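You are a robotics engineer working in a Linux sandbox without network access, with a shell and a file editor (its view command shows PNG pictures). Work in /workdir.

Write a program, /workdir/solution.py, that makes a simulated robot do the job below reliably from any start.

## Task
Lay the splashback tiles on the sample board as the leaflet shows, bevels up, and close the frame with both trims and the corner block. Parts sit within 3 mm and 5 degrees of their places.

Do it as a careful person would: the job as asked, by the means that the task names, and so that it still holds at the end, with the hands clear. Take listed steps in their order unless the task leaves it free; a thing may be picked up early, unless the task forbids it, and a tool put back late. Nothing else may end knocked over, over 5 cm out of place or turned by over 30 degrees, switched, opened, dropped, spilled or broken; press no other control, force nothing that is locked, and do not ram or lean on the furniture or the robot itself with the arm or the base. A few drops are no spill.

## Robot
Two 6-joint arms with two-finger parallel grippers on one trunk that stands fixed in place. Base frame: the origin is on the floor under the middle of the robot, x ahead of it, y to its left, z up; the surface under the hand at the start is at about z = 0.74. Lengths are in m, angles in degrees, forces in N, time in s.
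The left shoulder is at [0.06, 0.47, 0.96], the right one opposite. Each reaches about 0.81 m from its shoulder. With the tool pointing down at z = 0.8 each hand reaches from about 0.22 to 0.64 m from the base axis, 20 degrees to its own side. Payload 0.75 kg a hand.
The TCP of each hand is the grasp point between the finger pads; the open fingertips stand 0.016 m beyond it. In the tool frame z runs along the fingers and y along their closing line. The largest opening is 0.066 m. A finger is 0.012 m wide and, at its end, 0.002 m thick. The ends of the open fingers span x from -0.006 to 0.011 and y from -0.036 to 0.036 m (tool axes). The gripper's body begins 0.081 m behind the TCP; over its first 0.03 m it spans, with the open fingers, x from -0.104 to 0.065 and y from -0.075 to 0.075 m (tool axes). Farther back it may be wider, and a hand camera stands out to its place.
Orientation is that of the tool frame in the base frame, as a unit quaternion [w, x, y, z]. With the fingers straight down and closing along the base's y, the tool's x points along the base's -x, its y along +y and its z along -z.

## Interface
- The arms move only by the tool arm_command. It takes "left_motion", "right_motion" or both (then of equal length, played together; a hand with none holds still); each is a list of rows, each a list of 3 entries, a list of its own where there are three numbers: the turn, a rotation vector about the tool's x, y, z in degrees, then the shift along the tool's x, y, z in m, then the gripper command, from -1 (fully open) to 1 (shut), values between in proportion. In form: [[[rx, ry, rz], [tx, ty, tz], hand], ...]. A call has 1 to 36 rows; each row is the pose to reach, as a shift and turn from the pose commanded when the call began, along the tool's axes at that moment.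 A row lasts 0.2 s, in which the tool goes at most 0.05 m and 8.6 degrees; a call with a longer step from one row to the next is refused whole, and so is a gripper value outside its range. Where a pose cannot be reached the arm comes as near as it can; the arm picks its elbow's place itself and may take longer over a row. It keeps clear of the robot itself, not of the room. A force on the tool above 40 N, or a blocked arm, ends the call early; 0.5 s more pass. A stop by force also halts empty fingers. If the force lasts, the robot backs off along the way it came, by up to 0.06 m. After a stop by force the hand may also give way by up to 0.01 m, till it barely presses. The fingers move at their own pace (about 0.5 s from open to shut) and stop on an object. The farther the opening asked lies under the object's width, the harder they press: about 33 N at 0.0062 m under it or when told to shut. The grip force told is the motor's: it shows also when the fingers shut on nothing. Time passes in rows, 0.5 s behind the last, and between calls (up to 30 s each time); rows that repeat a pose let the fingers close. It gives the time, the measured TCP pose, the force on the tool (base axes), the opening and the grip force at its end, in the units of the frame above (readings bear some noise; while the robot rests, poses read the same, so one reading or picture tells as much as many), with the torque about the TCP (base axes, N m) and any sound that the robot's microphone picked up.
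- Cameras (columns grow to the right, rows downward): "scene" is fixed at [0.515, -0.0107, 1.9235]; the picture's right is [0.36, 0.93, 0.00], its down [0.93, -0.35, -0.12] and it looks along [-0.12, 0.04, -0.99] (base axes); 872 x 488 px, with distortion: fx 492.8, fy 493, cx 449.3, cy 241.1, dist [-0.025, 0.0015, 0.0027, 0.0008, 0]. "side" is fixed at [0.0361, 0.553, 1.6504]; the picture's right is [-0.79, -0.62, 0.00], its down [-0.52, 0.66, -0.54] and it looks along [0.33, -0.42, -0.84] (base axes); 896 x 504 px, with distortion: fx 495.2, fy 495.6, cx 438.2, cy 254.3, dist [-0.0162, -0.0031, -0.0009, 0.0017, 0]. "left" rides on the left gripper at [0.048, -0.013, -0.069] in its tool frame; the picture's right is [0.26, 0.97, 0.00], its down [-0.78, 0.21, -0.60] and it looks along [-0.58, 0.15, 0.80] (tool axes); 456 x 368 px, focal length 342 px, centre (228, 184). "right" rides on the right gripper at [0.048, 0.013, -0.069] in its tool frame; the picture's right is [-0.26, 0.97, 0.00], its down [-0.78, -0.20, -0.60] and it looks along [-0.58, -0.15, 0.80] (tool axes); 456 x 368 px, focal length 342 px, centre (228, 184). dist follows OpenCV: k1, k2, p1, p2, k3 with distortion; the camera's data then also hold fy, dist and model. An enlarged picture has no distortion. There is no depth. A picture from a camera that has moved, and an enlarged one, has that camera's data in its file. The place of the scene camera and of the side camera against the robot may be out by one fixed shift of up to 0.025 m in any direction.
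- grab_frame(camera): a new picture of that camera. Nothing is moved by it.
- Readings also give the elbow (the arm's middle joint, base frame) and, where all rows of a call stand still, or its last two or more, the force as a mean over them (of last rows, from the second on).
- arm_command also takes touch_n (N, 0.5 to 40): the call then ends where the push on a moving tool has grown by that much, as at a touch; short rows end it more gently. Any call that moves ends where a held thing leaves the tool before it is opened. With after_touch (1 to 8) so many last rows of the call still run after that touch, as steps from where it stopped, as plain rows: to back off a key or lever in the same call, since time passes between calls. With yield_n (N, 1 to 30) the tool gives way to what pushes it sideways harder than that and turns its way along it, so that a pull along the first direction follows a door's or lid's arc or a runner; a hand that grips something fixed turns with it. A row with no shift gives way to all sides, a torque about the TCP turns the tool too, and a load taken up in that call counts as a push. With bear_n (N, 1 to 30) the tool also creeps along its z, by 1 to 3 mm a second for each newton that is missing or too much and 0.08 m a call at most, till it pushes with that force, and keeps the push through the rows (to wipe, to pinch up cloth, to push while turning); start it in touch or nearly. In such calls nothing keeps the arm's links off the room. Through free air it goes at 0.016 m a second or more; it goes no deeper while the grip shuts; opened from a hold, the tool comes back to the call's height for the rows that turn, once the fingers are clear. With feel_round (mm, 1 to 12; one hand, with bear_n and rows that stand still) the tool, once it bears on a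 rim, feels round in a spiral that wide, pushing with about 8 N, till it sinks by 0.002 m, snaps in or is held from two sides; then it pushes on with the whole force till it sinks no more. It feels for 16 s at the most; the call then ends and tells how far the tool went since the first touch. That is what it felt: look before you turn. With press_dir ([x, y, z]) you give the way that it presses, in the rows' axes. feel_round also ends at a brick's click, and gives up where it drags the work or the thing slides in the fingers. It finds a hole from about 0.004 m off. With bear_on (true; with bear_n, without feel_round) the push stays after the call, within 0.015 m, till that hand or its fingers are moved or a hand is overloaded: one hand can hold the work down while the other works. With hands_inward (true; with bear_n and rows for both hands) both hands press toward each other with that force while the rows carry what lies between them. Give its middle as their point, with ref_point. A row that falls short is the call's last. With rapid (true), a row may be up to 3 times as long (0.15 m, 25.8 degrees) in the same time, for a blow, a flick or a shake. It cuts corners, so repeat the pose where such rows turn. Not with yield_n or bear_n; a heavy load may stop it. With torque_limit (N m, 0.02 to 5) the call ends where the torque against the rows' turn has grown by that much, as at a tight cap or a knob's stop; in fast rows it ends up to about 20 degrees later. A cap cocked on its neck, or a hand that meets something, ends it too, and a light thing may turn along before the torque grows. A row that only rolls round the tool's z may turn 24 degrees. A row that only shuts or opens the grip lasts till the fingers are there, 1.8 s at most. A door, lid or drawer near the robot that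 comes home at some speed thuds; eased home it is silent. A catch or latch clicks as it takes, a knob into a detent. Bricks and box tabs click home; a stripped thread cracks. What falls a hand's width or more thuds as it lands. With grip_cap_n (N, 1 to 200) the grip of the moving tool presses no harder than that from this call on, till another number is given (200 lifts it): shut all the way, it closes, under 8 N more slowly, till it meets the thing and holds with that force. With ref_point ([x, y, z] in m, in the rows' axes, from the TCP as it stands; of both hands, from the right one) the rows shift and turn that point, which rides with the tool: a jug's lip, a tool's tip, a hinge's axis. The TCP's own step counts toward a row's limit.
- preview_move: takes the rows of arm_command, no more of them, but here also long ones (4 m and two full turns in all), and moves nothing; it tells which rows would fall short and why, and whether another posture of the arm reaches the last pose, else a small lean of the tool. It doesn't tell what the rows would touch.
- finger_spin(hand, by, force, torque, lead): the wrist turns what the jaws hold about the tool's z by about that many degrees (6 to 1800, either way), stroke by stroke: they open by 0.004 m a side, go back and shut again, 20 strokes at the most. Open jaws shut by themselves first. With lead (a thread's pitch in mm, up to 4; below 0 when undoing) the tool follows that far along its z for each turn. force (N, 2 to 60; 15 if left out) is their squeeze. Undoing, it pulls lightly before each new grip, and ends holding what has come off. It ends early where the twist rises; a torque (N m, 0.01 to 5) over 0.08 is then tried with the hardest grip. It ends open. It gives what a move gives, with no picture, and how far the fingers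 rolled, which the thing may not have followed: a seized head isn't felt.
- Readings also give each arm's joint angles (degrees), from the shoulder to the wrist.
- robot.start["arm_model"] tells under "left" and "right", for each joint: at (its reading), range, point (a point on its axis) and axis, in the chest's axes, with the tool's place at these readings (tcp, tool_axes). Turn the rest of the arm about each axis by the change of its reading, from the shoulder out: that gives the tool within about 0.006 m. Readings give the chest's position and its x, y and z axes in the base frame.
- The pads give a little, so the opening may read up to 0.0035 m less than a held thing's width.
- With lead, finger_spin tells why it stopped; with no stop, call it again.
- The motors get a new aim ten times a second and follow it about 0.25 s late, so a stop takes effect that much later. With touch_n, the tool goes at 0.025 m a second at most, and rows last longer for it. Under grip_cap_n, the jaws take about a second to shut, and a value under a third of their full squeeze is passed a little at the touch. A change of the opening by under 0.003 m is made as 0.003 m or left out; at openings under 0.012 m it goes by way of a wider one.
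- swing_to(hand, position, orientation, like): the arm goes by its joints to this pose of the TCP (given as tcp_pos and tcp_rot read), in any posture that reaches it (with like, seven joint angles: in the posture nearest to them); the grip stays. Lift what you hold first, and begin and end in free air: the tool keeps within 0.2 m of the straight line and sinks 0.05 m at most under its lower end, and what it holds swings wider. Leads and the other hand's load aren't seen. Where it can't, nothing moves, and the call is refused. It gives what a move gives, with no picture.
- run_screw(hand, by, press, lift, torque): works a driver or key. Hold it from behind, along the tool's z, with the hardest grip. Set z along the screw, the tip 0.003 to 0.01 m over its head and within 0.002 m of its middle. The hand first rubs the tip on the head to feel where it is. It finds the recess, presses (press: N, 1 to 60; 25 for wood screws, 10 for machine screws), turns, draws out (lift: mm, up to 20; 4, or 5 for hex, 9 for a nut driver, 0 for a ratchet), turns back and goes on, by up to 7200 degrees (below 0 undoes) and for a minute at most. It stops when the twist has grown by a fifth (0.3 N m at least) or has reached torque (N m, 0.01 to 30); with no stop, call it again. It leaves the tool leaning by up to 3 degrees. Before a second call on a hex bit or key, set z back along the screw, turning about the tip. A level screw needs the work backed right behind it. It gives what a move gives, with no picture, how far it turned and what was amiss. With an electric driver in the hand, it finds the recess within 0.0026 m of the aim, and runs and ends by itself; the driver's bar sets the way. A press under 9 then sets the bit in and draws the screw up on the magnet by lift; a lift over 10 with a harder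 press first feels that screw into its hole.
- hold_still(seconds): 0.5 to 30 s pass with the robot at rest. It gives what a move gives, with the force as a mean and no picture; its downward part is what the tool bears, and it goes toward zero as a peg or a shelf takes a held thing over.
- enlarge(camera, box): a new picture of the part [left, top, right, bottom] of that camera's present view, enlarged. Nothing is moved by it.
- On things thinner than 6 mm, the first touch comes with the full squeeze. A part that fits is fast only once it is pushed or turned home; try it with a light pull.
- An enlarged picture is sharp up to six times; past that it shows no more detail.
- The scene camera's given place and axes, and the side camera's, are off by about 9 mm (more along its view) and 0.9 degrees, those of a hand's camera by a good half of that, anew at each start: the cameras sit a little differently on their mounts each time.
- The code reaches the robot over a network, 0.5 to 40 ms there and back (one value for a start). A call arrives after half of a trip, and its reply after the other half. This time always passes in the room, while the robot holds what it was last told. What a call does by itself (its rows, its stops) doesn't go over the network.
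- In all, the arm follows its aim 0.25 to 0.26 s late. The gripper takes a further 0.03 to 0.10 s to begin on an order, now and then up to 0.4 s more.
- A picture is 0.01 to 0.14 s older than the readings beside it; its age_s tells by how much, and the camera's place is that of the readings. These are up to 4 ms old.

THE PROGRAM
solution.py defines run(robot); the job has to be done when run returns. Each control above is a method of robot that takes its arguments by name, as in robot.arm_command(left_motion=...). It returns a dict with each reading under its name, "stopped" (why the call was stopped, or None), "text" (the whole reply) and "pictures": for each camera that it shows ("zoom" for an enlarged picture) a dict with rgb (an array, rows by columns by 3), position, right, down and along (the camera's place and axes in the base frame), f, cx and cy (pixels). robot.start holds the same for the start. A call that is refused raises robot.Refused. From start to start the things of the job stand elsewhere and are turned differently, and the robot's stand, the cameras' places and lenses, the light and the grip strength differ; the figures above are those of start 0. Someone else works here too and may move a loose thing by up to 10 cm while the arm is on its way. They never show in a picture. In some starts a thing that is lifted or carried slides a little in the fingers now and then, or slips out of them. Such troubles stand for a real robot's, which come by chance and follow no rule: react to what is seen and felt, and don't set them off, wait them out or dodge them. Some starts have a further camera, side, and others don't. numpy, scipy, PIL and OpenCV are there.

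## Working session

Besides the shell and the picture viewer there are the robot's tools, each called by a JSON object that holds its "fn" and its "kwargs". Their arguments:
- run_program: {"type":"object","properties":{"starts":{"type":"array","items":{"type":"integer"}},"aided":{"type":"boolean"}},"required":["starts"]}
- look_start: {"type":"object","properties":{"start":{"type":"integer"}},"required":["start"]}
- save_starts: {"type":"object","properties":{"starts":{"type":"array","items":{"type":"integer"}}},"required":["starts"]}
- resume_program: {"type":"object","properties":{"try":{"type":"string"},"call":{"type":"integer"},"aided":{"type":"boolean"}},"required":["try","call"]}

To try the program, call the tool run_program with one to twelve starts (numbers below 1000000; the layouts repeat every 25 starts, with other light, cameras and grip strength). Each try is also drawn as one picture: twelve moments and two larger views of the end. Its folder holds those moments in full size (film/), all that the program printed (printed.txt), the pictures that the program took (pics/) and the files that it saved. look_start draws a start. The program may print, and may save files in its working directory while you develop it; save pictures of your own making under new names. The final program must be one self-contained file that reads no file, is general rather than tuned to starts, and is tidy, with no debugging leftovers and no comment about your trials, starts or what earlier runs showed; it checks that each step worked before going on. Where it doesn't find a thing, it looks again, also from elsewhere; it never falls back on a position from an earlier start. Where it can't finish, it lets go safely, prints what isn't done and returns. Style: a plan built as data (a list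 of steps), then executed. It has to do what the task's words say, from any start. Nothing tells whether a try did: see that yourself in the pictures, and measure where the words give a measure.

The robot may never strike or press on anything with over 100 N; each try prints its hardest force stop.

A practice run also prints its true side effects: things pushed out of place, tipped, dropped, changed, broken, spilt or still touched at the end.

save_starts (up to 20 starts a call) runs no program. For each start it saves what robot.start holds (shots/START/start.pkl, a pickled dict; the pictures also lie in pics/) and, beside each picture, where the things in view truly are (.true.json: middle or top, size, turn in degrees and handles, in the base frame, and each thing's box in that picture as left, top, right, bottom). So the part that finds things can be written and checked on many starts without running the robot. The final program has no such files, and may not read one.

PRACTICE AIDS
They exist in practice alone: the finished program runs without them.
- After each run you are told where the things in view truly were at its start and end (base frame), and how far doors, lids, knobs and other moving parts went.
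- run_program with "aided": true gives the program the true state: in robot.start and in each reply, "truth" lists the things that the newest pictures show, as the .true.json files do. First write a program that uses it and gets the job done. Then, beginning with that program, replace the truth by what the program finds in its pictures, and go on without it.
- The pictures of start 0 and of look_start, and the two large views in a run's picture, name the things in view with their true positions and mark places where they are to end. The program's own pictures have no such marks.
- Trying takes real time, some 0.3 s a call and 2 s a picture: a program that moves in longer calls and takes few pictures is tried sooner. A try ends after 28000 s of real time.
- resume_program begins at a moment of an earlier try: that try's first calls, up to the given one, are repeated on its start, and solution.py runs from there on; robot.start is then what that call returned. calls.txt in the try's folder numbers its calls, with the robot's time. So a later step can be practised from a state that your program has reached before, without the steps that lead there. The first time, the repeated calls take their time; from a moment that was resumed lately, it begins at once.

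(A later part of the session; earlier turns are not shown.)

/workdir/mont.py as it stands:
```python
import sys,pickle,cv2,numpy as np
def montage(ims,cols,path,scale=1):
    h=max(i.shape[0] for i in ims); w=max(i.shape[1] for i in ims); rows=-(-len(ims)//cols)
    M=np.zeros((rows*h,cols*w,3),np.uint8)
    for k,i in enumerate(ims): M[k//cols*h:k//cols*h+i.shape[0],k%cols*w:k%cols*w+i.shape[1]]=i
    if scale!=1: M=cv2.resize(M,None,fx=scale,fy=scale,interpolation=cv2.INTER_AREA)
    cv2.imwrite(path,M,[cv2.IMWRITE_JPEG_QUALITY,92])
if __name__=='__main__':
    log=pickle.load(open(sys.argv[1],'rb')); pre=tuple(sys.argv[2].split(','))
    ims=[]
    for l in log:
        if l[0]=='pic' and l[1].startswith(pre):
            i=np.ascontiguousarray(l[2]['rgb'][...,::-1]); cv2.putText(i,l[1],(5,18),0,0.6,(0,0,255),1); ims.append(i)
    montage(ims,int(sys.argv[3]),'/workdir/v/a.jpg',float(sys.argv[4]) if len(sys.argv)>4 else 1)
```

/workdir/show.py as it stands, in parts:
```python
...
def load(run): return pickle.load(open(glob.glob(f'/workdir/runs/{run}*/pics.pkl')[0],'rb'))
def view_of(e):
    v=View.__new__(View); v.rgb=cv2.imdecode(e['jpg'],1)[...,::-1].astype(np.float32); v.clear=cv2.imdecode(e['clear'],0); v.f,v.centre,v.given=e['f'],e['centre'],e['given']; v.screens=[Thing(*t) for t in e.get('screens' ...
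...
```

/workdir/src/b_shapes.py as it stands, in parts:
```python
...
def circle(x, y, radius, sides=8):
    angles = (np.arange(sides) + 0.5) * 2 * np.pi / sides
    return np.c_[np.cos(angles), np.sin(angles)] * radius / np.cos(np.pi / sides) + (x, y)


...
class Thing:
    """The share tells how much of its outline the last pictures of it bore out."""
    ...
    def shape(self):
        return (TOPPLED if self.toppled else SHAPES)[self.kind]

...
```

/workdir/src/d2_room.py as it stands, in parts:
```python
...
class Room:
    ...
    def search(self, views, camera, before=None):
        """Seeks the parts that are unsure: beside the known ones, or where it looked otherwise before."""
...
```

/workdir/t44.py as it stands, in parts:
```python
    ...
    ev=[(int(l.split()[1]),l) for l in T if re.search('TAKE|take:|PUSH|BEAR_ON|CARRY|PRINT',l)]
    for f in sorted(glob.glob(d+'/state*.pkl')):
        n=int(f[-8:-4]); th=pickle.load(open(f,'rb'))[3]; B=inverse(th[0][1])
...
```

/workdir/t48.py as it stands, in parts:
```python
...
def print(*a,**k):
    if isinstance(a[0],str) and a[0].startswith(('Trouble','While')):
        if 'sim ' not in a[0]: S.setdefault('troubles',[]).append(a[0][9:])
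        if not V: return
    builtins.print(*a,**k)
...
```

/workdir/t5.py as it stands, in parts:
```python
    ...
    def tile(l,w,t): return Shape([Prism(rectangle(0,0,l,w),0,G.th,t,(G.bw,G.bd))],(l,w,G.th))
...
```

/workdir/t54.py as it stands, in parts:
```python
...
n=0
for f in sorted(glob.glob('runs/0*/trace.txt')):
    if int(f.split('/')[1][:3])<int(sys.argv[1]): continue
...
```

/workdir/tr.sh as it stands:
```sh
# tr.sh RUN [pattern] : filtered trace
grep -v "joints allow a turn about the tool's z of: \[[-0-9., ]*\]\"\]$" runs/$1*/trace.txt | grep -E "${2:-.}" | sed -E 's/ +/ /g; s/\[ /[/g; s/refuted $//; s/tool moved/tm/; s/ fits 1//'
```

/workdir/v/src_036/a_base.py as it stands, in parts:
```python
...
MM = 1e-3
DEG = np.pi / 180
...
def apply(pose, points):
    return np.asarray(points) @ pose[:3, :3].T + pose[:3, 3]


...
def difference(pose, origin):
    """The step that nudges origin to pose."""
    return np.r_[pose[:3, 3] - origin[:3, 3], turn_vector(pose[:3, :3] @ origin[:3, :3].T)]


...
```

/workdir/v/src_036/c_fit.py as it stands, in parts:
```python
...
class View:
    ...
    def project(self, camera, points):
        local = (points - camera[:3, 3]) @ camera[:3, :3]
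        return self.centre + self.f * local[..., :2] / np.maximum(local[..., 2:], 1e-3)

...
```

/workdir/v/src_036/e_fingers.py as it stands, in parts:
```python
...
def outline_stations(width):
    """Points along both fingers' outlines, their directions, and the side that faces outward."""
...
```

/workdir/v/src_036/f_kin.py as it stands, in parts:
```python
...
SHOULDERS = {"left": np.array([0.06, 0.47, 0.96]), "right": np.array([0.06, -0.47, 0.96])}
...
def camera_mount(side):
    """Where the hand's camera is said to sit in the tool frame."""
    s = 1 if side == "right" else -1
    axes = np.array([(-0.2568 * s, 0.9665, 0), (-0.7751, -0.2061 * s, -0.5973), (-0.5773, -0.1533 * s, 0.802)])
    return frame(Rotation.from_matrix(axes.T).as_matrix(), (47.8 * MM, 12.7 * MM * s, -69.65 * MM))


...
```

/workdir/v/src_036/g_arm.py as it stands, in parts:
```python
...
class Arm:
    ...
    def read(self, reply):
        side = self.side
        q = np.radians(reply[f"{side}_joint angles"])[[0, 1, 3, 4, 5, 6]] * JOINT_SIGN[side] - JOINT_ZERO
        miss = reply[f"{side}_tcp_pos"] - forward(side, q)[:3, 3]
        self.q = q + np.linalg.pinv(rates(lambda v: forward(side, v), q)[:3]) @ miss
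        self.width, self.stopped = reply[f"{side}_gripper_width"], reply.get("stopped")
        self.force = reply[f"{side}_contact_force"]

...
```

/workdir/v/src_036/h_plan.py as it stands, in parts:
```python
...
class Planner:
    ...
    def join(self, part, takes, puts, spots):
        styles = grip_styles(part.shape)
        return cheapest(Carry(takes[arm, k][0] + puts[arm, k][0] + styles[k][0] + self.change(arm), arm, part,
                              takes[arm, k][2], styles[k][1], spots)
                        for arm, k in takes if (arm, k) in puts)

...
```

```bash
cd /workdir && cat src/c_fit.py; cat src/b_shapes.py
```

```text
# ---------------------------------------------------------------- fitting models to pictures

class View:
    """An undistorted picture, the pixels of it that are of use, and screens that may hide the work."""

    def __init__(self, picture):
        self.rgb = picture["rgb"].astype(np.float32)
        self.f, self.centre = picture["f"], np.array([picture["cx"], picture["cy"]]) - 0.5
        axes = np.array([picture[name] for name in ("right", "down", "along")], float).T
        self.given = frame(Rotation.from_matrix(axes).as_matrix(), picture["position"])
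        self.clear, self.screens = np.ones(self.rgb.shape[:2], np.uint8), []

    def project(self, camera, points):
        local = (points - camera[:3, 3]) @ camera[:3, :3]
        return self.centre + self.f * local[..., :2] / np.maximum(local[..., 2:], 1e-3)

    def rays(self, camera, pixels):
        local = np.c_[(pixels - self.centre) / self.f, np.ones(len(pixels))]
        return unit(local @ camera[:3, :3].T)

    def hide(self, camera, points):
        outline = cv2.convexHull(np.clip(self.project(camera, points), -2e4, 2e4).astype(np.int32))
        cv2.fillConvexPoly(self.clear, outline, 0)

    def sample(self, pixels, image=None):
        """Values of the image at pixels (rows by columns by 2); zero outside it."""
        image = self.rgb if image is None else image
        return cv2.remap(image, pixels.astype(np.float32), None, cv2.INTER_LINEAR)

    def shows(self, pixels):
        if pixels.size == 0:
            return np.zeros(pixels.shape[:-1], bool)
        pixels = np.nan_to_num(pixels, nan=-9.0)
        return self.sample(pixels.reshape(-1, 1, 2), self.clear).reshape(pixels.shape[:-1]) > 0


def tint_of(rgb):
    logs = np.log(rgb + 6.0)
    return logs[..., :2] - logs[..., 1:]


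def cast(eye, rays, things, inset=0.0):
    """Distance to the first solid along each ray, and that solid's tint."""
    distance = np.full(len(rays), np.inf)
    tints = np.tile(TINTS["wood"], (len(rays), 1))
    for thing in things:
        origin = (eye - thing.place) @ thing.pose[:3, :3]
        local = rays @ thing.pose[:3, :3]
        for solid in thing.shape.solids:
            if solid.tint == "hole":
                continue
            to_middle = solid.middle - origin
            near = np.flatnonzero(to_middle @ to_middle - (local @ to_middle) ** 2 < solid.radius ** 2)
            rate = local[near] @ solid.normals.T
            at = (solid.offsets - inset - solid.normals @ origin) / np.where(rate == 0, 1e-12, rate)
            enter = np.where(rate < 0, at, -np.inf).max(1)
            leave = np.where(rate >= 0, at, np.inf).min(1)
            hit = (enter < leave) & (enter > 0) & (enter < distance[near])
            distance[near[hit]] = enter[hit]
            tints[near[hit]] = TINTS[solid.tint]
    return distance, tints


def tops(points, things):
    """The height of the things over these points, or 0 where there is none."""
    eye = points.mean(0) + 50 * UP
    rays = unit(points - eye)
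    return np.maximum(eye[2] + rays[:, 2] * cast(eye, rays, things)[0], 0)


@dataclass
class Edges:
    """Model points, each with the pixel and the normal of the picture edge found for it.

    A seam, a narrow gap, or a side seen against its own tint may show no edge; all other points are firm.
    """
    view: View
    owner: np.ndarray
    end: np.ndarray
    local: np.ndarray
    pixel: np.ndarray
    normal: np.ndarray
    weight: np.ndarray
    firm: np.ndarray


def find_edges(view, camera, things, reach):
    """Seeks every visible side of the things within reach pixels of where it is expected.

    A side shows up to three parallel lines (foot, shoulder, top of the bevel), which are sought
    together, and only where the tint changes across them as the model says it should.
    """
    solids = [(i, thing, solid) for i, thing in enumerate(things) for solid in thing.shape.solids]
    owner = np.concatenate([np.full(len(s.points), i) for i, _, s in solids])
    end = np.concatenate([np.abs(s.outward[:, 0]) > 0.5 for _, _, s in solids])
    local = np.concatenate([s.points for _, _, s in solids])
    points = np.concatenate([apply(t.pose, s.points) for _, t, s in solids])
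    along = np.concatenate([s.along @ t.pose[:3, :3].T for _, t, s in solids])
    inside = np.concatenate([np.tile(TINTS.get(s.tint, (np.nan, np.nan)), (len(s.points), 1))
                             for _, _, s in solids])
    eye = camera[:3, 3]
    pixels = view.project(camera, points)
    keep = view.shows(pixels[:, 1]) & ((points[:, 1] - eye) @ camera[:3, 2] > 0.03)
    owner, end, local, points, along, inside, pixels = (
        a[keep] for a in (owner, end, local, points, along, inside, pixels))
    rays = np.nan_to_num(points - eye).reshape(-1, 3)
    first, _ = cast(eye, unit(rays), things + view.screens, 0.3 * MM)
    seen = (first > np.linalg.norm(rays, axis=1)).reshape(-1, 3) & ~np.isnan(points[..., 0])
    keep = seen[:, 1]
    owner, end, local, points, along, inside, pixels, seen = (
        a[keep] for a in (owner, end, local, points, along, inside, pixels, seen))
    pixel = pixels[:, 1]
    if len(pixel) == 0:
        return Edges(view, owner, end, local[:, 1], pixel, pixel, np.zeros(0), end)
    tangent = unit(view.project(camera, points[:, 1] + along * MM) - pixel)
    normal = np.c_[-tangent[:, 1], tangent[:, 0]]
    lines = np.where(seen, np.nan_to_num(((pixels - pixel[:, None]) * normal[:, None]).sum(-1)), 0)
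    seen &= np.abs(lines) < 30
    lines = np.where(seen, lines, 0)
    outer = np.maximum(lines[:, 0], 0) + 2.5
    past = view.rays(camera, pixel + normal * outer[:, None])
    distance, outside = cast(eye, past, things + view.screens)
    abutting = eye[2] + past[:, 2] * distance > points[:, 0, 2] + 3 * MM
    shaded = ~abutting & (tops(points[:, 0] + np.cross(along, UP) * 6.5 * MM, things) > points[:, 0, 2] + 3 * MM)

    pad = int(np.abs(lines).max()) + 6
    steps = np.arange(-reach - pad, reach + pad + 0.1, 0.5)
    track = pixel[:, None] + normal[:, None] * steps[None, :, None]
    profile = sum(view.sample(track + t * tangent[:, None]) for t in (-1.5, -0.5, 0.5, 1.5)) / 4
    free = view.sample(track, view.clear.astype(np.float32))
    slope = np.zeros(track.shape[:2], np.float32)
    slope[:, 2:-2] = np.linalg.norm(profile[:, 4:] - profile[:, :-4], axis=-1)
    slope = cv2.GaussianBlur(slope, (5, 1), 1.0) / (profile.mean((1, 2))[:, None] + 30)
    strength = np.sqrt(slope + 0.02) - np.sqrt(0.02)
    shifts = np.arange(-reach, reach + 0.1, 0.5)
    rows = np.tile(np.arange(len(pixel))[:, None], (1, len(shifts)))

    def at(image, offset):
        return view.sample(np.dstack([(shifts + offset[:, None] - steps[0]) * 2, rows]), image)

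    score = sum(at(strength, lines[:, k]) * seen[:, k:k + 1] for k in range(3))
    within, beyond = at(profile, np.full(len(pixel), -2.0)), at(profile, outer)
    step = np.nan_to_num(outside - inside)
    size = np.linalg.norm(step, axis=1)[:, None]
    change = tint_of(beyond) - tint_of(within)
    share = (change * step[:, None]).sum(-1) / (size ** 2 + 1e-9)
    agreement = np.where(size > 0.1, np.clip((share - 0.15) / 0.4, 0, 1), 0.5)
    brighter = np.log((within.sum(-1) + 20) / (beyond.sum(-1) + 20))
    glare = (inside == TINTS["brass"]).all(1)[:, None] * np.clip(brighter / 0.2 - 0.3, 0, 1)
    agreement = np.maximum(agreement, np.maximum(glare, 0.5 * shaded[:, None]))
    agreement = np.where(np.isnan(inside[:, :1]), np.minimum(np.abs(brighter) / 0.4, 1), agreement)
    score *= agreement * (at(free, np.full(len(pixel), -3.0)) > 0.99) * (at(free, outer + 1) > 0.99)
    best = np.argmax(score * np.exp(-0.5 * (shifts / reach) ** 2), 1)
    index = np.arange(len(best))
    left, peak, right = (score[index, np.clip(best + k, 0, len(shifts) - 1)] for k in (-1, 0, 1))
    fine = 0.5 * (left - right) / np.minimum(left - 2 * peak + right, -1e-6)
    shift = shifts[best] + 0.5 * np.clip(fine, -1, 1)
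    weight = np.clip((peak - 0.08) / 0.3, 0, 1) * (best > 0) * (best < len(shifts) - 1)
    firm = (size[:, 0] > 0.1) & ~abutting & ~shaded | np.isnan(inside[:, 0])
    return Edges(view, owner, end, local[:, 1], pixel + normal * shift[:, None], normal, weight, firm)


@dataclass
class Fit:
    """For each thing, its stations [long sides, ends]: those in sight, those that tell, those on an edge."""
    camera: np.ndarray
    covariance: np.ndarray
    sighted: dict
    stations: dict
    matched: dict

    def share(self, *things):
        """The part of the things' visible outlines that lies on edges of the picture."""
        return sum(self.matched[t].sum() for t in things) / max(sum(self.stations[t].sum() for t in things), 1)

    def confirms(self, thing, least=10):
        stations, matched = self.stations[thing], self.matched[thing]
        return matched.sum() >= max(least, 0.5 * self.sighted[thing].sum()) and self.share(thing) > 0.6 \
            and (matched >= 0.35 * stations - 0.5).all()

    def refutes(self, thing):
        return self.stations[thing].sum() >= 20 and self.share(thing) < 0.35


def fit(views, camera, covariance, things, doubts, reaches=(8, 4, 2), start=None, carried=False):
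    """Adjusts the camera, and the things that have a doubt (in their own axes), to the views' edges.

    If the last thing is carried along with the camera, its doubt is that of its place in the hand.
    """
    free = [thing for thing in things if thing in doubts]
    priors = [camera] + [thing.pose for thing in free]
    axes = [block_diag(t.pose[:3, :3], t.pose[:3, :3]) / doubts[t] for t in free]
    information = block_diag(np.linalg.inv(covariance), *(a @ a.T for a in axes))
    if carried:
        link = np.eye(len(information))
        link[-6:, :6] = -rates(lambda step: nudged(camera, step) @ inverse(camera) @ priors[-1], np.zeros(6))
        information = link.T @ information @ link
    column = np.array([6 + 6 * free.index(t) if t in free else -1 for t in things])
    camera = camera if start is None else start
    for reach in reaches:
        found = [find_edges(view, camera, things, reach) for view in views]
        for scale in (reach, reach / 2, reach / 3, reach / 3):
            now = [camera] + [thing.pose for thing in free]
            matrix = information.copy()
            pull = -information @ np.concatenate([difference(a, b) for a, b in zip(now, priors)])
            poses = np.array([thing.pose for thing in things])
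            counts = np.zeros((3, len(things), 2))
            for edges in found:
                view, owner = edges.view, edges.owner
                arm = np.einsum("nij,nj->ni", poses[owner, :3, :3], edges.local)
                points = arm + poses[owner, :3, 3]
                seen = (points - camera[:3, 3]) @ camera[:3, :3]
                miss = ((view.project(camera, points) - edges.pixel) * edges.normal).sum(1)
                rate = np.c_[edges.normal, -(edges.normal * seen[:, :2]).sum(1) / seen[:, 2]]
                rate = rate * view.f / seen[:, 2:] @ camera[:3, :3].T
                jacobian = np.zeros((len(miss), len(pull)))
                jacobian[:, :6] = -np.c_[rate, np.cross(points - camera[:3, 3], rate)]
                moving = np.flatnonzero(column[owner] >= 0)
                jacobian[moving[:, None], column[owner[moving], None] + np.arange(6)] = \
                    np.c_[rate, np.cross(arm, rate)][moving]
                weight = edges.weight * (edges.firm | (edges.weight > 0.45))
                weight /= (1 + (miss / scale) ** 2) ** 2 * max(scale, 1.0) ** 2
                matrix += jacobian.T @ (jacobian * weight[:, None])
                pull -= jacobian.T @ (weight * miss)
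                hit = (edges.weight > 0.15) & (np.abs(miss) < np.maximum(1.2, 0.45 * MM * view.f / seen[:, 2]))
                for count, counted in zip(counts, (True, edges.firm | hit, hit)):
                    np.add.at(count, (owner, edges.end.astype(int)), counted)
            step = np.linalg.solve(matrix, pull).reshape(-1, 6)
            camera = nudged(camera, step[0])
            for thing, own in zip(free, step[1:]):
                thing.pose = nudged(thing.pose, own)
    return Fit(camera, np.linalg.inv(matrix)[:6, :6], *(dict(zip(things, count)) for count in counts))


def align_roughly(view, camera, things, step=5, margin=14):
    """The camera, turned so that the tints of the model lie best on those of the picture."""
    height, width = (n // step for n in view.clear.shape)
    columns, rows = (np.arange(-margin, n + margin) * step + (step - 1) / 2 for n in (width, height))
    pixels = np.dstack(np.meshgrid(columns, rows))
    _, tints = cast(camera[:3, 3], view.rays(camera, pixels.reshape(-1, 2)), things + view.screens)
    model = cv2.GaussianBlur(np.float32(tints.reshape(pixels.shape)), (0, 0), 1.0)
    inner = pixels[margin:-margin, margin:-margin]
    seen = tint_of(view.sample(inner, cv2.blur(view.rgb, (step, step))))
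    score = cv2.matchTemplate(model, seen, cv2.TM_CCOEFF_NORMED, mask=np.float32(view.shows(inner)))
    row, column = np.unravel_index(np.argmax(np.nan_to_num(score, nan=-1, posinf=-1, neginf=-1)), score.shape)
    right, down = (np.array([column, row]) - margin) * step / view.f * 0.9
    return camera @ frame(turn([-down, right, 0]))


# ---------------------------------------------------------------- the things of the job

# Tints as log(red / green), log(green / blue) under white light.
TINTS = {"wood": (0.20, 0.36), "neutral": (0.0, -0.02), "green": (-0.75, 0.30),
         "blue": (-0.28, -0.22), "oak": (0.33, 0.32), "brass": (0.08, 0.55)}


class Prism:
    """An upright convex solid whose top edge may be bevelled; stations line its sides."""

    def __init__(self, corners, bottom, top, tint, bevel=(0.0, 0.0), pitch=3 * MM):
        corners = np.asarray(corners, float)
        sides = np.roll(corners, -1, 0) - corners
        width, drop = bevel
        self.corners, self.bottom, self.top, self.tint = corners, bottom, top, tint
        normals, offsets = [UP, -UP], [top, -bottom]
        points, along, outward = [], [], []
        for corner, side in zip(corners, sides):
            length = np.linalg.norm(side)
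            tangent = np.r_[side / length, 0.0]
            out = np.cross(tangent, UP)
            start = np.r_[corner, 0.0]
            normals.append(out)
            offsets.append(out @ start)
            if width:
                slope = unit(out * drop + UP * width)
                normals.append(slope)
                offsets.append(slope @ (start + UP * (top - drop)))
            margin = min(length / 2, max(width, 1.5 * MM))
            for t in np.linspace(margin, length - margin, 1 + int((length - 2 * margin) / pitch)):
                foot = start + tangent * t
                crease = foot - out * width + UP * top if width else np.full(3, np.nan)
                points.append([foot + UP * bottom, foot + UP * (top - drop), crease])
                along.append(tangent)
                outward.append(out)
        self.normals, self.offsets = np.array(normals), np.array(offsets)
        self.points, self.along, self.outward = map(np.array, (points, along, outward))
        self.middle = np.r_[corners.mean(0), (bottom + top) / 2]
        self.radius = np.linalg.norm(np.c_[corners, np.full(len(corners), top)] - self.middle, axis=1).max()

    def depth(self, points):
        """How far each point lies inside; negative outside."""
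        return (self.offsets - points @ self.normals.T).min(-1)


def rectangle(x, y, length, width):
    return np.array([(-1, -1), (1, -1), (1, 1), (-1, 1)]) * (length / 2, width / 2) + (x, y)


def circle(x, y, radius, sides=8):
    angles = (np.arange(sides) + 0.5) * 2 * np.pi / sides
    return np.c_[np.cos(angles), np.sin(angles)] * radius / np.cos(np.pi / sides) + (x, y)


@dataclass(eq=False)
class Shape:
    """A thing's solids in its own frame: origin under its middle, x along its length."""
    solids: list
    size: tuple
    holes: tuple = ()

    @property
    def period(self):
        return np.pi / 2 if self.size[0] == self.size[1] else np.pi

    @property
    def turns(self):
        return [flat(0, 0, 0, yaw) for yaw in np.arange(0, 6.2, self.period)]

    @property
    def corners(self):
        return np.c_[self.solids[0].corners, np.zeros(4)]

    @cached_property
    def sole(self):
        """Points all over its underside, closer together than a pin is wide."""
        xs, ys = (np.linspace(-side / 2, side / 2, int(side / (4 * MM)) + 2) for side in self.size[:2])
        return np.array(list(itertools.product(xs, ys, [4 * MM])))


def tile_shape(length, tint):
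    size = (length, TILE_WIDTH, TILE_HEIGHT)
    return Shape([Prism(rectangle(0, 0, *size[:2]), 0, TILE_HEIGHT, tint, BEVEL)], size)


def trim_shape(length, width, tint, holes):
    solids = [Prism(rectangle(0, 0, length, width), 0, TRIM_HEIGHT, tint)]
    solids += [Prism(circle(x, 0, HOLE_RADIUS), TRIM_HEIGHT, TRIM_HEIGHT + 0.05 * MM, "hole")
               for x in holes]
    return Shape(solids, (length, width, TRIM_HEIGHT), holes)


def toppled_shape(shape):
    """A part on its side: a trim with its holes across it, the block with its hole along it."""
    length, width, height = shape.size
    size = (height, width, length) if length == width else (length, height, width)
    return Shape([Prism(rectangle(0, 0, *size[:2]), 0, size[2], shape.solids[0].tint)], size)


def board_shape():
    """Origin: on the table under the inner corner of the two fixed trims; x away, y left."""
    w, top = TRIM_WIDTH, SLAB + 13.1 * MM

    def box(near, far, right, left):
        return np.array([(near, right), (far, right), (far, left), (near, left)]) * MM

    solids = [Prism(box(-216.9, 15.9, -315.5, 15.9), 0, SLAB, "blue"),
              Prism(box(0.2, 15.8, -313.4, 15.8), SLAB, top, "oak"),
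              Prism(box(-214.6, -0.8, 0.2, 15.8), SLAB, top, "oak")]
    solids += [Prism(circle(x, y, PIN_RADIUS), SLAB, SLAB + PIN_HEIGHT, "brass", PIN_TIP)
               for x, y in PINS]
    solids += [Prism(circle(x, y, SCREW_RADIUS), top, top + 0.5 * MM, "neutral") for x, y in SCREWS]
    return Shape(solids, (DEPTH + 2 * w, SPAN + 2 * w, top))


def leaflet_shape():
    """The sheet on its stand, as a wedge: x away, y up, z to the right."""
    side = [(0, 0), (STAND_DEPTH, 0), SHEET_HEIGHT * SHEET_UP[::2]]
    return Shape([Prism(side, -SHEET_WIDTH / 2, SHEET_WIDTH / 2, "neutral")], (STAND_DEPTH, SHEET_HEIGHT, SHEET_WIDTH))


TILE_LENGTH, TILE_WIDTH, TILE_HEIGHT = 98.6 * MM, 49.15 * MM, 9.5 * MM
BEVEL = (6 * MM, 2.3 * MM)
TRIM_WIDTH, TRIM_HEIGHT, HOLE_RADIUS = 16 * MM, 13.4 * MM, 3.7 * MM
DEPTH, SPAN, SLAB = 199 * MM, 297.8 * MM, 11.6 * MM
PIN_RADIUS, PIN_HEIGHT, PIN_TIP = 2.9 * MM, 12 * MM, (1.3 * MM, 1.5 * MM)
LONG_HOLE, SHORT_HOLE = 110 * MM, 70 * MM
SCREW_RADIUS = 4 * MM
NEAR_LINE, RIGHT_LINE = -DEPTH - TRIM_WIDTH / 2, -SPAN - TRIM_WIDTH / 2
PINS = [(NEAR_LINE, RIGHT_LINE)] + [(NEAR_LINE, -SPAN / 2 + s * LONG_HOLE) for s in (-1, 1)] \
    + [(-DEPTH / 2 + s * SHORT_HOLE, RIGHT_LINE) for s in (-1, 1)]
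SHEET_WIDTH, SHEET_HEIGHT, SHEET_LEAN, STAND_DEPTH = 0.42, 0.302, 30 * DEG, 0.195
SHEET_UP = np.array([np.sin(SHEET_LEAN), 0, np.cos(SHEET_LEAN)])
SCREWS = np.array([(8, 8), (8, -148.9), (8, -297.8), (-199, 8)]) * MM
SHAPES = {"black tile": tile_shape(TILE_LENGTH, "neutral"),
          "grey tile": tile_shape(TILE_LENGTH, "neutral"),
          "green tile": tile_shape(TILE_LENGTH, "green"),
          "half tile": tile_shape(TILE_WIDTH, "neutral"),
          "long trim": trim_shape(296.5 * MM, TRIM_WIDTH, "oak", (-LONG_HOLE, LONG_HOLE)),
          "short trim": trim_shape(197.4 * MM, TRIM_WIDTH, "oak", (-SHORT_HOLE, SHORT_HOLE)),
          "corner block": trim_shape(15.5 * MM, 15.5 * MM, "brass", (0.0,)),
          "board": board_shape(),
          "leaflet": leaflet_shape()}
TOPPLED = {kind: toppled_shape(shape) for kind, shape in SHAPES.items() if shape.holes}


@dataclass(eq=False)
class Thing:
    """The share tells how much of its outline the last pictures of it bore out."""
    kind: str
    pose: np.ndarray
    toppled: bool = False
    share: float = 1.0

    @property
    def shape(self):
        return (TOPPLED if self.toppled else SHAPES)[self.kind]

    @property
    def place(self):
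        return self.pose[:3, 3]
```

```bash
cd /workdir && cat > t74.py <<'EOF'
# mounts vs. nominal, press heights and first in-hand corrections, over runs
from devlib import *
import sys,re
for d in sorted(sum((glob.glob(f'runs/{r}_start*') for r in sys.argv[1:]),[])):
    fs=sorted(glob.glob(d+'/state*.pkl'))
    if len(fs)<3: continue
    tr=open(d+'/trace.txt').read(); hs=re.findall(r'bear_on: height (\S+)',tr[tr.find("DO ('pin'"):])
    blk=re.findall(r'PUT.*?\n.*?\n.*?look#\d+ True.*?corner block.*?vs guess \[(.*?)\]',tr)
    for f in (fs[2],fs[-1])[:2 if '188' in d else 1]:
        arms=pickle.load(open(f,'rb'))[4]
        for side,a in zip(SHOULDERS,arms):
            if side=='right': print(d[5:],difference(a[0],camera_mount(side))/np.r_[[MM]*3,[DEG]*3],' '.join(hs[:5]),'|',' '.join(blk[0].split()[:3]) if blk else '')
EOF
python3 t74.py 035 036 037
```

```text
035_start134 [-6.57 -0.05  7.36 -0.01 -0.09  0.12] -0.4 -0.2 0.3 -0.2 -0.9 | -0.1 -0.5 -0.
035_start135 [-1.12  0.67  3.14  0.08  0.4  -0.19] 0.9 0.7 0.6 1.2 -1.2 | 1.4 -1.5 -0.5
035_start153 [-5.54 -0.22  3.18  0.26 -0.29  0.07] 0.5 0.2 -1.0 0.0 -0.6 | 0.3 0.1 -0.
035_start156 [ 0.45 -1.54 -0.55  0.18  0.2   0.37] 0.2 0.1 -0.2 0.1 -1.1 | -0.8 0.3 1.
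035_start162 [ 1.85  1.68 -3.13  0.42 -0.21  0.17] 0.3 -6.6 0.4 0.0 0.6 | 0. 0.5 0.7
035_start169 [ 0.07 -2.32  9.22 -0.3  -0.01  0.13] 0.1 0.1 -0.3 0.0 -0.7 | 0.5 -0.4 0.6
035_start171 [-3.23  0.79  2.65  0.56  0.21  0.21] 0.1 0.1 0.2 -0.0 -1.3 | 1.2 -1.1 0.1
035_start173 [-1.23  0.35  4.63  0.29 -0.38 -0.12] -0.4 -0.3 -0.4 -0.3 -0.8 | -0. 0.3 0.6
036_start179 [ 2.78 -3.19 -1.46  0.3  -0.01 -0.1 ] 0.2 0.0 -0.6 0.2 -0.3 | -0.6 -0.6 0.4
036_start186 [-0.41  4.51 -1.8  -0.18 -0.09 -0.05] 0.5 0.7 -0.4 0.2 -0.1 | 0.9 0.3 0.1
036_start188 [ 5.69  4.18 -9.85  0.31 -0.03 -0.2 ]  | 
036_start188 [ 5.72  4.15 -9.94  0.29 -0.02 -0.21]  | 
036_start189 [ 6.94 -0.95 -4.61  0.2  -0.03  0.29] -0.4 0.0 0.0 -0.8 -0.7 | -0.7 -0.6 1.3
036_start190 [ 0.01 -5.55 -0.01 -0.13 -0.04  0.25] 0.5 0.6 0.3 0.1 0.0 | -0.3 -0.9 -1.6
036_start192 [-1.43 -5.41  6.49  0.2   0.18  0.02] 0.4 0.4 -0.1 -0.3 0.1 | -0. 0.1 0.4
036_start193 [-2.46 -5.98  4.43 -0.37  0.23  0.18] 0.3 0.3 0.1 0.1 0.0 | -0.1 0.4 0.9
036_start195 [ 2.48 -0.89  0.66  0.18  0.26 -0.31] 0.4 0.1 0.1 0.1 -0.4 | 0.2 -0.3 -0.4
036_start197 [-0.1   0.79 -1.41  0.24 -0.17  0.01] 0.1 -16.6 -0.1 -0.3 -0.4 | -0.2 0.1 -0.1
036_start199 [ 6.09  4.73 -8.05 -0.27 -0.07  0.26] 0.9 0.8 0.5 0.5 0.2 | 0.8 -0.2 -0.4
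037_start175 [ 0.3   1.46 -4.43  0.08  0.03  0.09] -0.2 0.0 -0.6 -0.4 -0.7 | -0.6 1. 0.9
037_start176 [-0.64  0.4   9.62  0.02  0.34  0.01] 0.0 0.2 0.0 -0.1 -0.4 | -0.3 -0.3 0.1
037_start177 [ 2.67  5.87 -5.35 -0.03  0.47 -0.32] -0.2 0.3 0.2 -0.1 -0.7 | 0.4 0.2 0.1
037_start178 [ 1.24 -2.22 -4.97  0.51  0.03  0.39] 0.1 0.3 0.8 0.3 -0.2 | 0.7 -0.2 0.9
037_start180 [1.82 1.38 2.67 0.8  0.08 0.42] -0.1 0.1 -0.2 -0.3 -0.3 | 0.2 0.2 -0.4
037_start181 [ 2.35  1.41 -1.29  0.14 -0.64 -0.23] 0.2 -0.2 -0.1 -0.5 -1.1 | 0.2 -0.1 -0.3
037_start188 [ 5.65  4.18 -9.87  0.31 -0.   -0.2 ] 3.0 2.6 2.9 3.2 1.3 | -1.4 0.3 3.
037_start188 [ 5.58  4.04 -9.67  0.28 -0.02 -0.23] 3.0 2.6 2.9 3.2 1.3 | -1.4 0.3 3.
037_start199 [ 6.08  4.73 -8.07 -0.26 -0.05  0.26] 0.8 1.3 0.4 0.9 0.3 | 0.3 -0.1 -0.3
```

```bash
cd /workdir && bash tr.sh 037_start188 "CARRY|take:|PUT|set_down|lower|vs guess" | awk '$2<740' | grep -A3 -E "take:|CARRY" | grep -E "CARRY|take:|vs guess" | cut -c1-175 | awk '/CARRY/{r=($4=="right")} r' | head -60
```

```text
 210.6 122 CARRY right black tile [300.5 -167.6 740. ] cost 1.7 tilt 30 off 0 spots 73
 216.2 124 look#35 True share 0.94 of 140 tm [0.4 1.1 1. ] [0.1 0.1 0. ] black tile [56. 13.] [56. 15.] vs guess [-0.3 0.3 -0. 0. -0. -0. ] b(-253.7 -411.8 -0.0 | 0.0 -0.0 21.
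 217.6 126 look#36 True share 0.99 of 119 tm [0.1 -0. 0.1] [-0. 0. -0.] black tile [58. 25.] [58. 26.] vs guess [0.1 -0.2 -0. 0. -0. -0. ] b(-253.7 -412.0 -0.0 | 0.0 -0.0 21.3
 221.1 129 take: width 48.3 miss [0.7 0.9 1.8] rot [0.1 0.1 0.1] F [1.8 -0.1 12. ]
 226.4 131 look#37 True fits 6 share 0.94 of 105 tm [-0.4 -1. -0.1] [-0. -0.1 0. ] black tile [37. 13.] [41. 13.] vs guess [-0.2 0. 2.7 -0.3 -0.2 -0. ] b(-41.8 -251.4 38.3 | 0
 277.6 173 CARRY right half tile [405.2 -142.9 740. ] cost 0.8 tilt 0 off 0 spots 1
 284.8 175 look#52 True share 0.96 of 199 tm [-0.1 0.1 0.2] [0.1 -0. 0. ] half tile [26. 26.] [26. 26.] vs guess [-0. 0.9 0. 0. -0. -0. ] b(-148.6 -387.8 -0.0 | -0.0 -0.0 80.9
 286.4 177 look#53 True share 0.92 of 143 tm [-0.2 0. 0.1] [-0. 0. 0.] half tile [26. 25.] [26. 26.] vs guess [0.1 0.1 -0. -0. 0. 0.1] b(-148.5 -387.7 -0.0 | -0.0 -0.0 81.0) s
 289.1 179 take: width 48.0 miss [-1.3 -1.2 0.7] rot [-0.1 0.2 0.1] F [-4.6 -4. 6.2]
 292.1 181 look#54 True share 0.96 of 263 tm [0.5 -0.7 0. ] [-0. -0. 0.] half tile [12. 26.] [13. 26.] vs guess [0.5 -3.1 2.4 -0.1 -0. -0. ] b(-290.2 -306.1 41.4 | -0.0 0.2 89
 524.5 322 CARRY right half tile [505.3 -145.2 740. ] cost 1.1 tilt 12 off 0 spots 69
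 529.9 324 look#84 True share 0.99 of 118 tm [-0.2 0.8 0.1] [-0. 0. -0.] half tile [26. 26.] [26. 26.] vs guess [0.4 0.4 0. 0. -0. -0.2] b(-48.1 -391.7 -0.0 | 0.0 -0.0 9.5) 
 531.5 326 look#85 True share 0.96 of 118 tm [-0.2 0.1 0.2] [-0. 0. -0.] half tile [26. 22.] [26. 26.] vs guess [0.1 0. -0. -0. 0. 0.1] b(-48.0 -391.6 -0.0 | 0.0 -0.0 9.6) 
 534.2 328 take: width 48.0 miss [0.6 1.5 0.7] rot [0.3 -0.4 -0.1] F [-2.5 -0.4 4.4]
 538.9 330 look#86 True share 0.92 of 608 tm [1. -0.4 -1.1] [0.1 -0. 0.1] half tile [7. 22.] [11. 22.] vs guess [0.6 -2.1 1.9 -0.5 -0.1 0.1] b(-84.6 -277.7 39.4 | 0.0 0.7 89.9
 685.8 433 CARRY right green tile [337.8 -280.9 740. ] cost 1.6 tilt 35 off 0 spots 78
 690.8 435 look#121 True share 0.97 of 73 tm [-0.2 -0. 0.1] [-0. -0. -0.] green tile [56. 15.] [56. 17.] vs guess [-0.1 -0.5 -0. 0. 0. 0.2] b(-217.6 -526.4 -0.0 | -0.0 -0.0 78
 692.2 437 look#122 True share 0.99 of 86 tm [0.1 -0.1 -0. ] [-0. -0. 0.] green tile [58. 26.] [58. 26.] vs guess [-0.1 0.1 -0. 0. 0. -0. ] b(-217.7 -526.3 -0.0 | -0.0 -0.0 78
 696.4 441 take: width 48.3 miss [0.2 1.9 1.6] rot [0.2 0.3 0.6] F [-7.2 -4.4 12.3]
 704.0 443 look#123 True share 0.95 of 94 tm [-0.4 0.3 0. ] [0.1 0. 0. ] green tile [37. 12.] [40. 13.] vs guess [-0.2 0.8 3.2 -1.1 -0. -0.1] b(-138.1 -151.4 39.7 | 0.1 -1.3 -
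 824.0 523 CARRY right half tile [374.4 -403.3 740. ] cost 0.9 tilt 0 off 0 spots 1
 832.1 525 look#146 True share 0.94 of 81 tm [0.4 0.4 -0.3] [0.1 -0.1 0. ] half tile [26. 26.] [26. 26.] vs guess [0.5 -0.2 0. -0. -0. -0. ] b(-181.8 -648.9 -0.0 | 0.0 -0.0 0.
 833.5 527 look#147 True share 0.86 of 65 tm [-0.1 0. 0. ] [0. -0. 0.] half tile [26. 26.] [26. 26.] vs guess [0.1 0. -0. 0. 0. -0. ] b(-181.7 -648.8 -0.0 | 0.0 -0.0 0.1) 
 836.7 529 take: width 48.0 miss [0.1 -0.9 0.6] rot [0.1 0. 0.2] F [-4.8 -1.1 12.8]
 841.5 531 look#148 True share 0.97 of 212 tm [0.2 -0. 0.2] [-0. -0. -0.1] half tile [10. 26.] [13. 26.] vs guess [-1.4 -0. 2.6 0. -0.1 -0.1] b(-294.2 -303.7 40.6 | 0.1 0.1 -0
 925.4 590 CARRY right half tile [625.5 -175.6 740. ] cost 0.9 tilt 22 off 0 spots 12
 930.9 592 look#160 True share 1.00 of 52 tm [-0.2 -0.1 0.2] [-0. 0.1 0. ] half tile [26. 26.] [26. 26.] vs guess [0.4 -0.2 -0. 0. -0. -0.1] b(71.8 -424.1 -0.0 | 0.0 -0.0 3.5)
 932.7 594 look#161 True share 0.89 of 46 tm [-0.1 0. 0.1] [-0. -0. -0.] half tile [25. 16.] [25. 21.] vs guess [0.1 -0.1 -0. 0. 0. 0.1] b(71.9 -424.2 -0.0 | 0.0 -0.0 3.6) 
 936.9 598 take: width 48.0 miss [3. 1.6 -0.2] rot [0.4 -0.7 0.2] F [3.8 2.6 4.7]
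 941.0 600 look#162 True fits 2 share 0.93 of 311 tm [-0.4 -0.3 -0.2] [0. -0.1 0. ] half tile [11. 26.] [11. 26.] vs guess [-2. 0. 2.3 0.1 -2. -0. ] b(-177.3 -264.5 43.1 | 0.4
```

```bash
cd /workdir && cat > t75.py <<'EOF'
# finger outlines on raw pictures: python3 t75.py RUN i j
from show import *
L=load(sys.argv[1]); ims=[]
for a in sys.argv[2:]:
    e=L[int(a)]; v=view_of(e); mount,width,side=e['extra']
    im=cv2.resize((255*(v.rgb[...,::-1]/255)**0.7).astype(np.uint8),None,fx=3,fy=3,interpolation=cv2.INTER_CUBIC)
    for p in v.project(mount,outline_stations(width)[0]):
        cv2.circle(im,tuple(np.int32(np.round(((p+0.5)*3-0.5)*16)).tolist()),20,(0,255,255),-1,cv2.LINE_AA,4)
    ims.append(im[250:850])
cv2.imwrite('v/a.jpg',np.vstack(ims),[1,88])
EOF
sed -n 55,84p x_dev.py | cut -c1-260; python3 t75.py 037_start188 212
```

```text
    before = [(t.kind, t.pose.copy(), t.toppled) for t in things]
    f = _fit(views, camera, covariance, things, doubts, *a, **k)
    _FITS.append((views, camera, covariance, before, [(t.kind, t.pose.copy(), t.toppled) for t in things], f, things)); del _FITS[:-12]
    return f
def _keep(tag, entry):
    views, camera, covariance, before, after, f, things = entry
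    for v in views[:12]:
        _PICS.append(dict(screens=[(t.kind, t.pose) for t in v.screens], extra=_S.get("extra"), tag=tag, n=_S["n"], jpg=cv2.imencode(".jpg", v.rgb[..., ::-1].astype(np.uint8), [1, 95])[1], clear=cv2.imencode(".png", v.clear)[1], f=v.f, centre=v.centre, given=v
                          camera0=camera, covariance=covariance, camera=f.camera, before=before, after=after))
_look = Hands.look
def look(self, arm, part=None, guesses=(), rough=False):
    _FITS.clear(); tool = arm.tool; ok = "raised"; _S["extra"] = (arm.mount, arm.width, arm.side)
    try:
        ok = _look(self, arm, part, guesses, rough); return ok
    finally:
        if _FITS:
            e = max(_FITS, key=lambda e: e[5].matched[e[6][-1]].sum()); f, things = e[5], e[6]
            _keep("look %s %s" % (arm.side, ok), e if ok is True else _FITS[0])
            d = difference(arm.tool, tool)
            _log("look#%d" % (len(_PICS) - 1), ok, "fits", len(_FITS), "share %.2f of %d" % (f.share(*things), sum(v.sum() for v in f.stations.values())), "tool moved", (apply(arm.tool, TIP) - apply(tool, TIP)) / MM, d[3:] / DEG,
                 *([part.kind, f.matched[things[-1]], f.stations[things[-1]], "vs guess", difference(part.pose, guesses[0][0]) / np.r_[[MM] * 3, [DEG] * 3], _board(part.pose), _slotmiss(part)] if part else []),
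                 "refuted", [t.kind for t in things if f.refutes(t)] or "")
Hands.look = look
_wrap(Job, "do", lambda s, step: (step.action, [str(x) for x in step.slots][:1]))
_wrap(Job, "let_go", lambda s: "")
_wrap(Hands, "carry", lambda s, p: "%s %s %s cost %.1f %s off %.0f spots %d" % (p.arm.side, p.part.kind, p.part.place / MM, p.cost, _tilt(p.grip), apply(p.grip, TIP)[0] / MM, len(p.spots)))
_wrap(Hands, "take", lambda s, a, p, g: "", lambda s, r, a, p, g: "width %.1f %s" % (a.width / MM, _miss(a, p.pose @ g)))
_wrap(Hands, "put", lambda s, a, sp: "")
_wrap(Hands, "push", lambda s, st, ah, ex: "%s %s shift %s %s cost %.1f expect %s" % (st.arm.side, st.part.kind, st.shift / MM, _tilt(st.start), st.cost, _slotmiss(Thing(st.part.kind, ex))))
_wrap(Hands, "bear_on", lambda s, st: "%s at %s shift %s %s" % (st.arm.side, st.start[:3, 3] / MM, st.shift / MM, _tilt(st.start)), lambda s, r, st: "height %.1f" % (r / MM))
```

View /workdir/v/a.jpg

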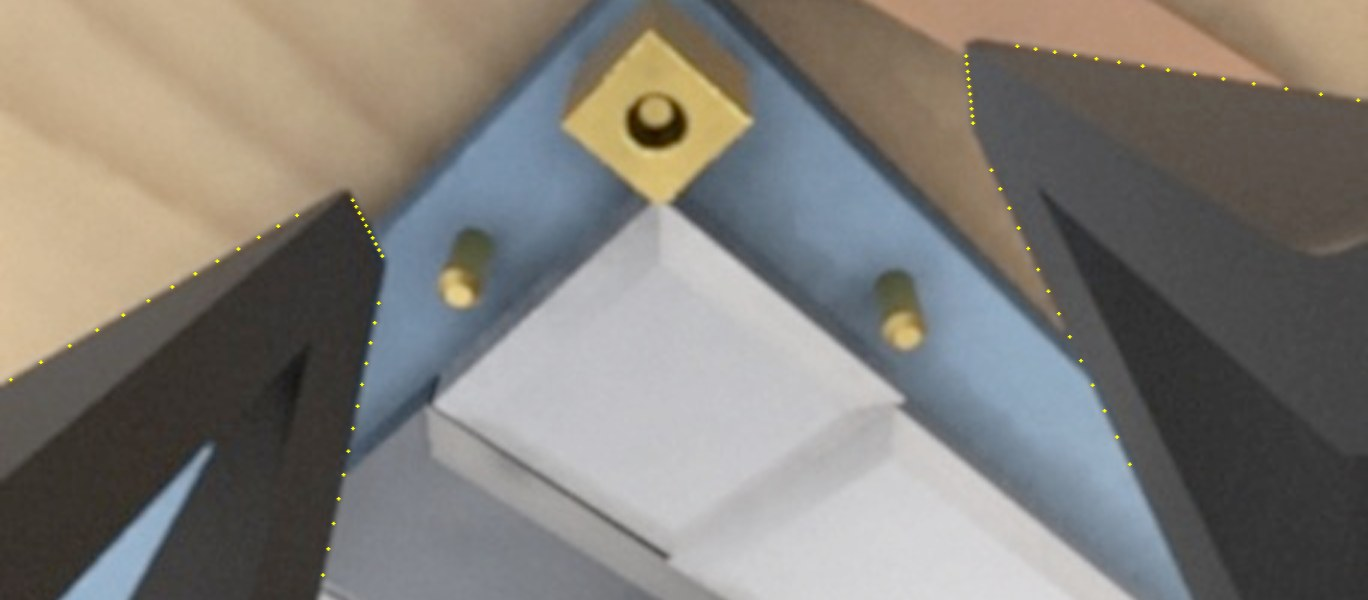

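```bash
cd /workdir && cat > t76.py <<'EOF'
# per arm: mount offset, median first in-hand z correction for tiles, median take miss z
from devlib import *
import sys,re
rows=[]
for d in sorted(sum((glob.glob(f'runs/{r}_start*') for r in sys.argv[1:]),[])):
    fs=sorted(glob.glob(d+'/state*.pkl'))
    if len(fs)<6: continue
    arms=pickle.load(open(fs[3],'rb'))[4]; zs={'left':[],'right':[]}; tk={'left':[],'right':[]}; side=None; first=False
    for l in open(d+'/trace.txt'):
        m=re.search(r'CARRY (left|right)',l)
        if m: side=m.group(1)
        m=re.search(r'take: width.*?miss \[(.*?)\].*F \[(.*?)\]',l)
        if m: first=True; tk[side].append((float(m.group(1).split()[2]),float(m.group(2).split()[2])))
        m=re.search(r'look#\d+ True.*tile.*vs guess \[(.*?)\]',l)
        if m and first: zs[side].append(float(m.group(1).split()[2])); first=False
    for s,a in zip(SHOULDERS,arms):
        dm=difference(a[0],camera_mount(s)); along=dm[:3]@camera_mount(s)[:3,2]/MM
        rows.append((along,d[5:],s,np.median(zs[s]),len(zs[s]),np.median(tk[s],0),a[1][:6]/DEG,a[1][11:14]/MM))
for r in sorted(rows,key=lambda r:-abs(r[3]))[:16]: print('%5.1f %s %5s z %.1f n %d'%r[:5],*r[5:])
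a=np.array([(r[0],r[3]) for r in rows]); print(np.corrcoef(a.T)[0,1],np.polyfit(*a.T,1),a[:,1].std(),len(a))
EOF
python3 t76.py 033 034 035 036 037
```

```text
-11.8 036_start188 right z 2.5 n 2 [ 1.15 10.  ] [ 1.59  0.3   0.14 -3.37 -0.73  3.12] [ 1.7   0.4  -0.72]
-11.8 037_start188 right z 2.5 n 6 [0.2 4.4] [ 1.66  0.37  0.1  -3.42 -0.75  3.2 ] [ 1.66  0.41 -0.73]
 -1.4 037_start199  left z -0.7 n 10 [0.1  3.15] [ 1.17  0.    0.03  0.83 -1.33  0.26] [ 0.36 -0.19 -0.44]
  4.3 033_start120  left z 0.6 n 14 [0.  4.4] [ 0.82 -0.22  0.46 -2.13 -1.02 -0.34] [-0.23 -0.41 -0.46]
  1.1 036_start179  left z -0.6 n 7 [0.6 3.2] [ 0.61 -0.23 -0.11 -3.01 -0.1  -3.61] [0.46 0.05 0.21]
 -6.7 033_start123  left z -0.5 n 8 [-0.45  3.55] [ 1.06  0.27 -0.21  0.79 -0.78  3.88] [0.16 0.07 0.13]
 -2.3 036_start179 right z -0.5 n 12 [-0.7  3.4] [-0.12  0.24 -0.23 -0.23  0.53 -0.4 ] [ 0.2  -0.02 -1.21]
 -1.1 033_start120 right z 0.4 n 3 [-0.2  3.3] [0.21 0.12 0.23 0.06 0.75 0.16] [ 0.22 -0.23  0.19]
  7.8 034_start134  left z -0.4 n 11 [0.1 3.9] [-0.84  0.07 -0.43  1.89 -0.26  3.68] [ 0.03 -0.21  0.07]
 16.5 034_start141  left z -0.4 n 8 [-0.4   3.85] [-3.23 -0.32  0.31  3.66 -0.83  0.81] [0.5  0.28 1.02]
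 -0.5 035_start156 right z -0.4 n 8 [-0.4  3.3] [ 0.01  0.14 -0.02 -3.09  0.6  -1.05] [ 0.05 -0.13  0.29]
 -0.8 035_start171  left z -0.4 n 11 [0.1 3.1] [ 1.06 -0.07  0.16 -3.6  -0.5  -1.7 ] [ 0.09 -0.05 -0.89]
 -0.8 036_start195 right z -0.4 n 3 [-0.3  2.8] [ 0.64  0.08  0.11  0.04  0.73 -0.05] [-0.1   0.01  0.42]
 -1.4 036_start199  left z -0.4 n 9 [-0.4  2.5] [ 1.25  0.14 -0.1   0.76 -1.33  0.35] [ 0.15 -0.35 -0.24]
 -4.4 037_start178 right z -0.4 n 9 [-0.5  3.5] [ 0.82  0.24 -0.74 -3.03  1.26  3.03] [-0.08 -0.18  0.49]
  0.7 034_start141 right z -0.3 n 12 [-0.3  3.8] [-1.07  0.27 -0.16 -3.24 -0.59  2.82] [ 0.   -0.04  0.  ]
-0.2706871620902412 [-0.02 -0.07] 0.45576537769167336 86
```

```bash
cd /workdir && ls runs/037_start188/ | grep -v state | head; ls runs/037_start188/pics | head -8; for r in 188 199 176; do for s in left right; do f=$(ls runs/037_start$r/pics/*$s*.json | head -1); python3 -c "
import json,sys; d=json.load(open('$f')); print($r,'$s',{k:v for k,v in d.items() if k not in ('position','right','down','along')})"; done; done
```

```text
calls.txt
film
film.png
pics
pics.pkl
printed.txt
solution.py
trace.txt
000_left.json
000_left.png
000_right.json
000_right.png
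000_scene.json
000_scene.png
000_side.json
000_side.png
188 left {'f': 341.5, 'cx': 228.0, 'cy': 184.0, 'age_s': 0.032}
188 right {'f': 341.5, 'cx': 228.0, 'cy': 184.0, 'age_s': 0.037}
199 left {'f': 341.5, 'cx': 228.0, 'cy': 184.0, 'age_s': 0.073}
199 right {'f': 341.5, 'cx': 228.0, 'cy': 184.0, 'age_s': 0.068}
176 left {'f': 341.5, 'cx': 228.0, 'cy': 184.0, 'age_s': 0.051}
176 right {'f': 341.5, 'cx': 228.0, 'cy': 184.0, 'age_s': 0.05}
```

```bash
cd /workdir && cat > t75.py <<'EOF'
# finger outlines (yellow) and the last thing before (red) / after (green) on raw pictures: python3 t75.py RUN i j
from show import *
L=load(sys.argv[1]); ims=[]
for a in sys.argv[2:]:
    e=L[int(a)]; v=view_of(e); mount,width,side=e['extra']; s=2.6
    im=cv2.resize((255*(v.rgb[...,::-1]/255)**0.7).astype(np.uint8),None,fx=s,fy=s,interpolation=cv2.INTER_CUBIC)
    def dots(P,c):
        for p in P: cv2.circle(im,tuple(np.int32(np.round(((p+0.5)*s-0.5)*16)).tolist()),20,c,-1,cv2.LINE_AA,4)
    dots(v.project(mount,outline_stations(width)[0]),(0,255,255))
    for k,cam,c in (('before','camera0',(0,0,255)),('after','camera',(0,255,0))):
        t=Thing(*e[k][-1]); dots(v.project(e[cam],apply(t.pose,t.shape.solids[0].points[:,1])),c)
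    ims.append(im[100:760])
cv2.imwrite('v/a.jpg',np.vstack(ims),[1,88])
EOF
python3 t75.py 037_start188 147 148
```

```text
(no output)
```

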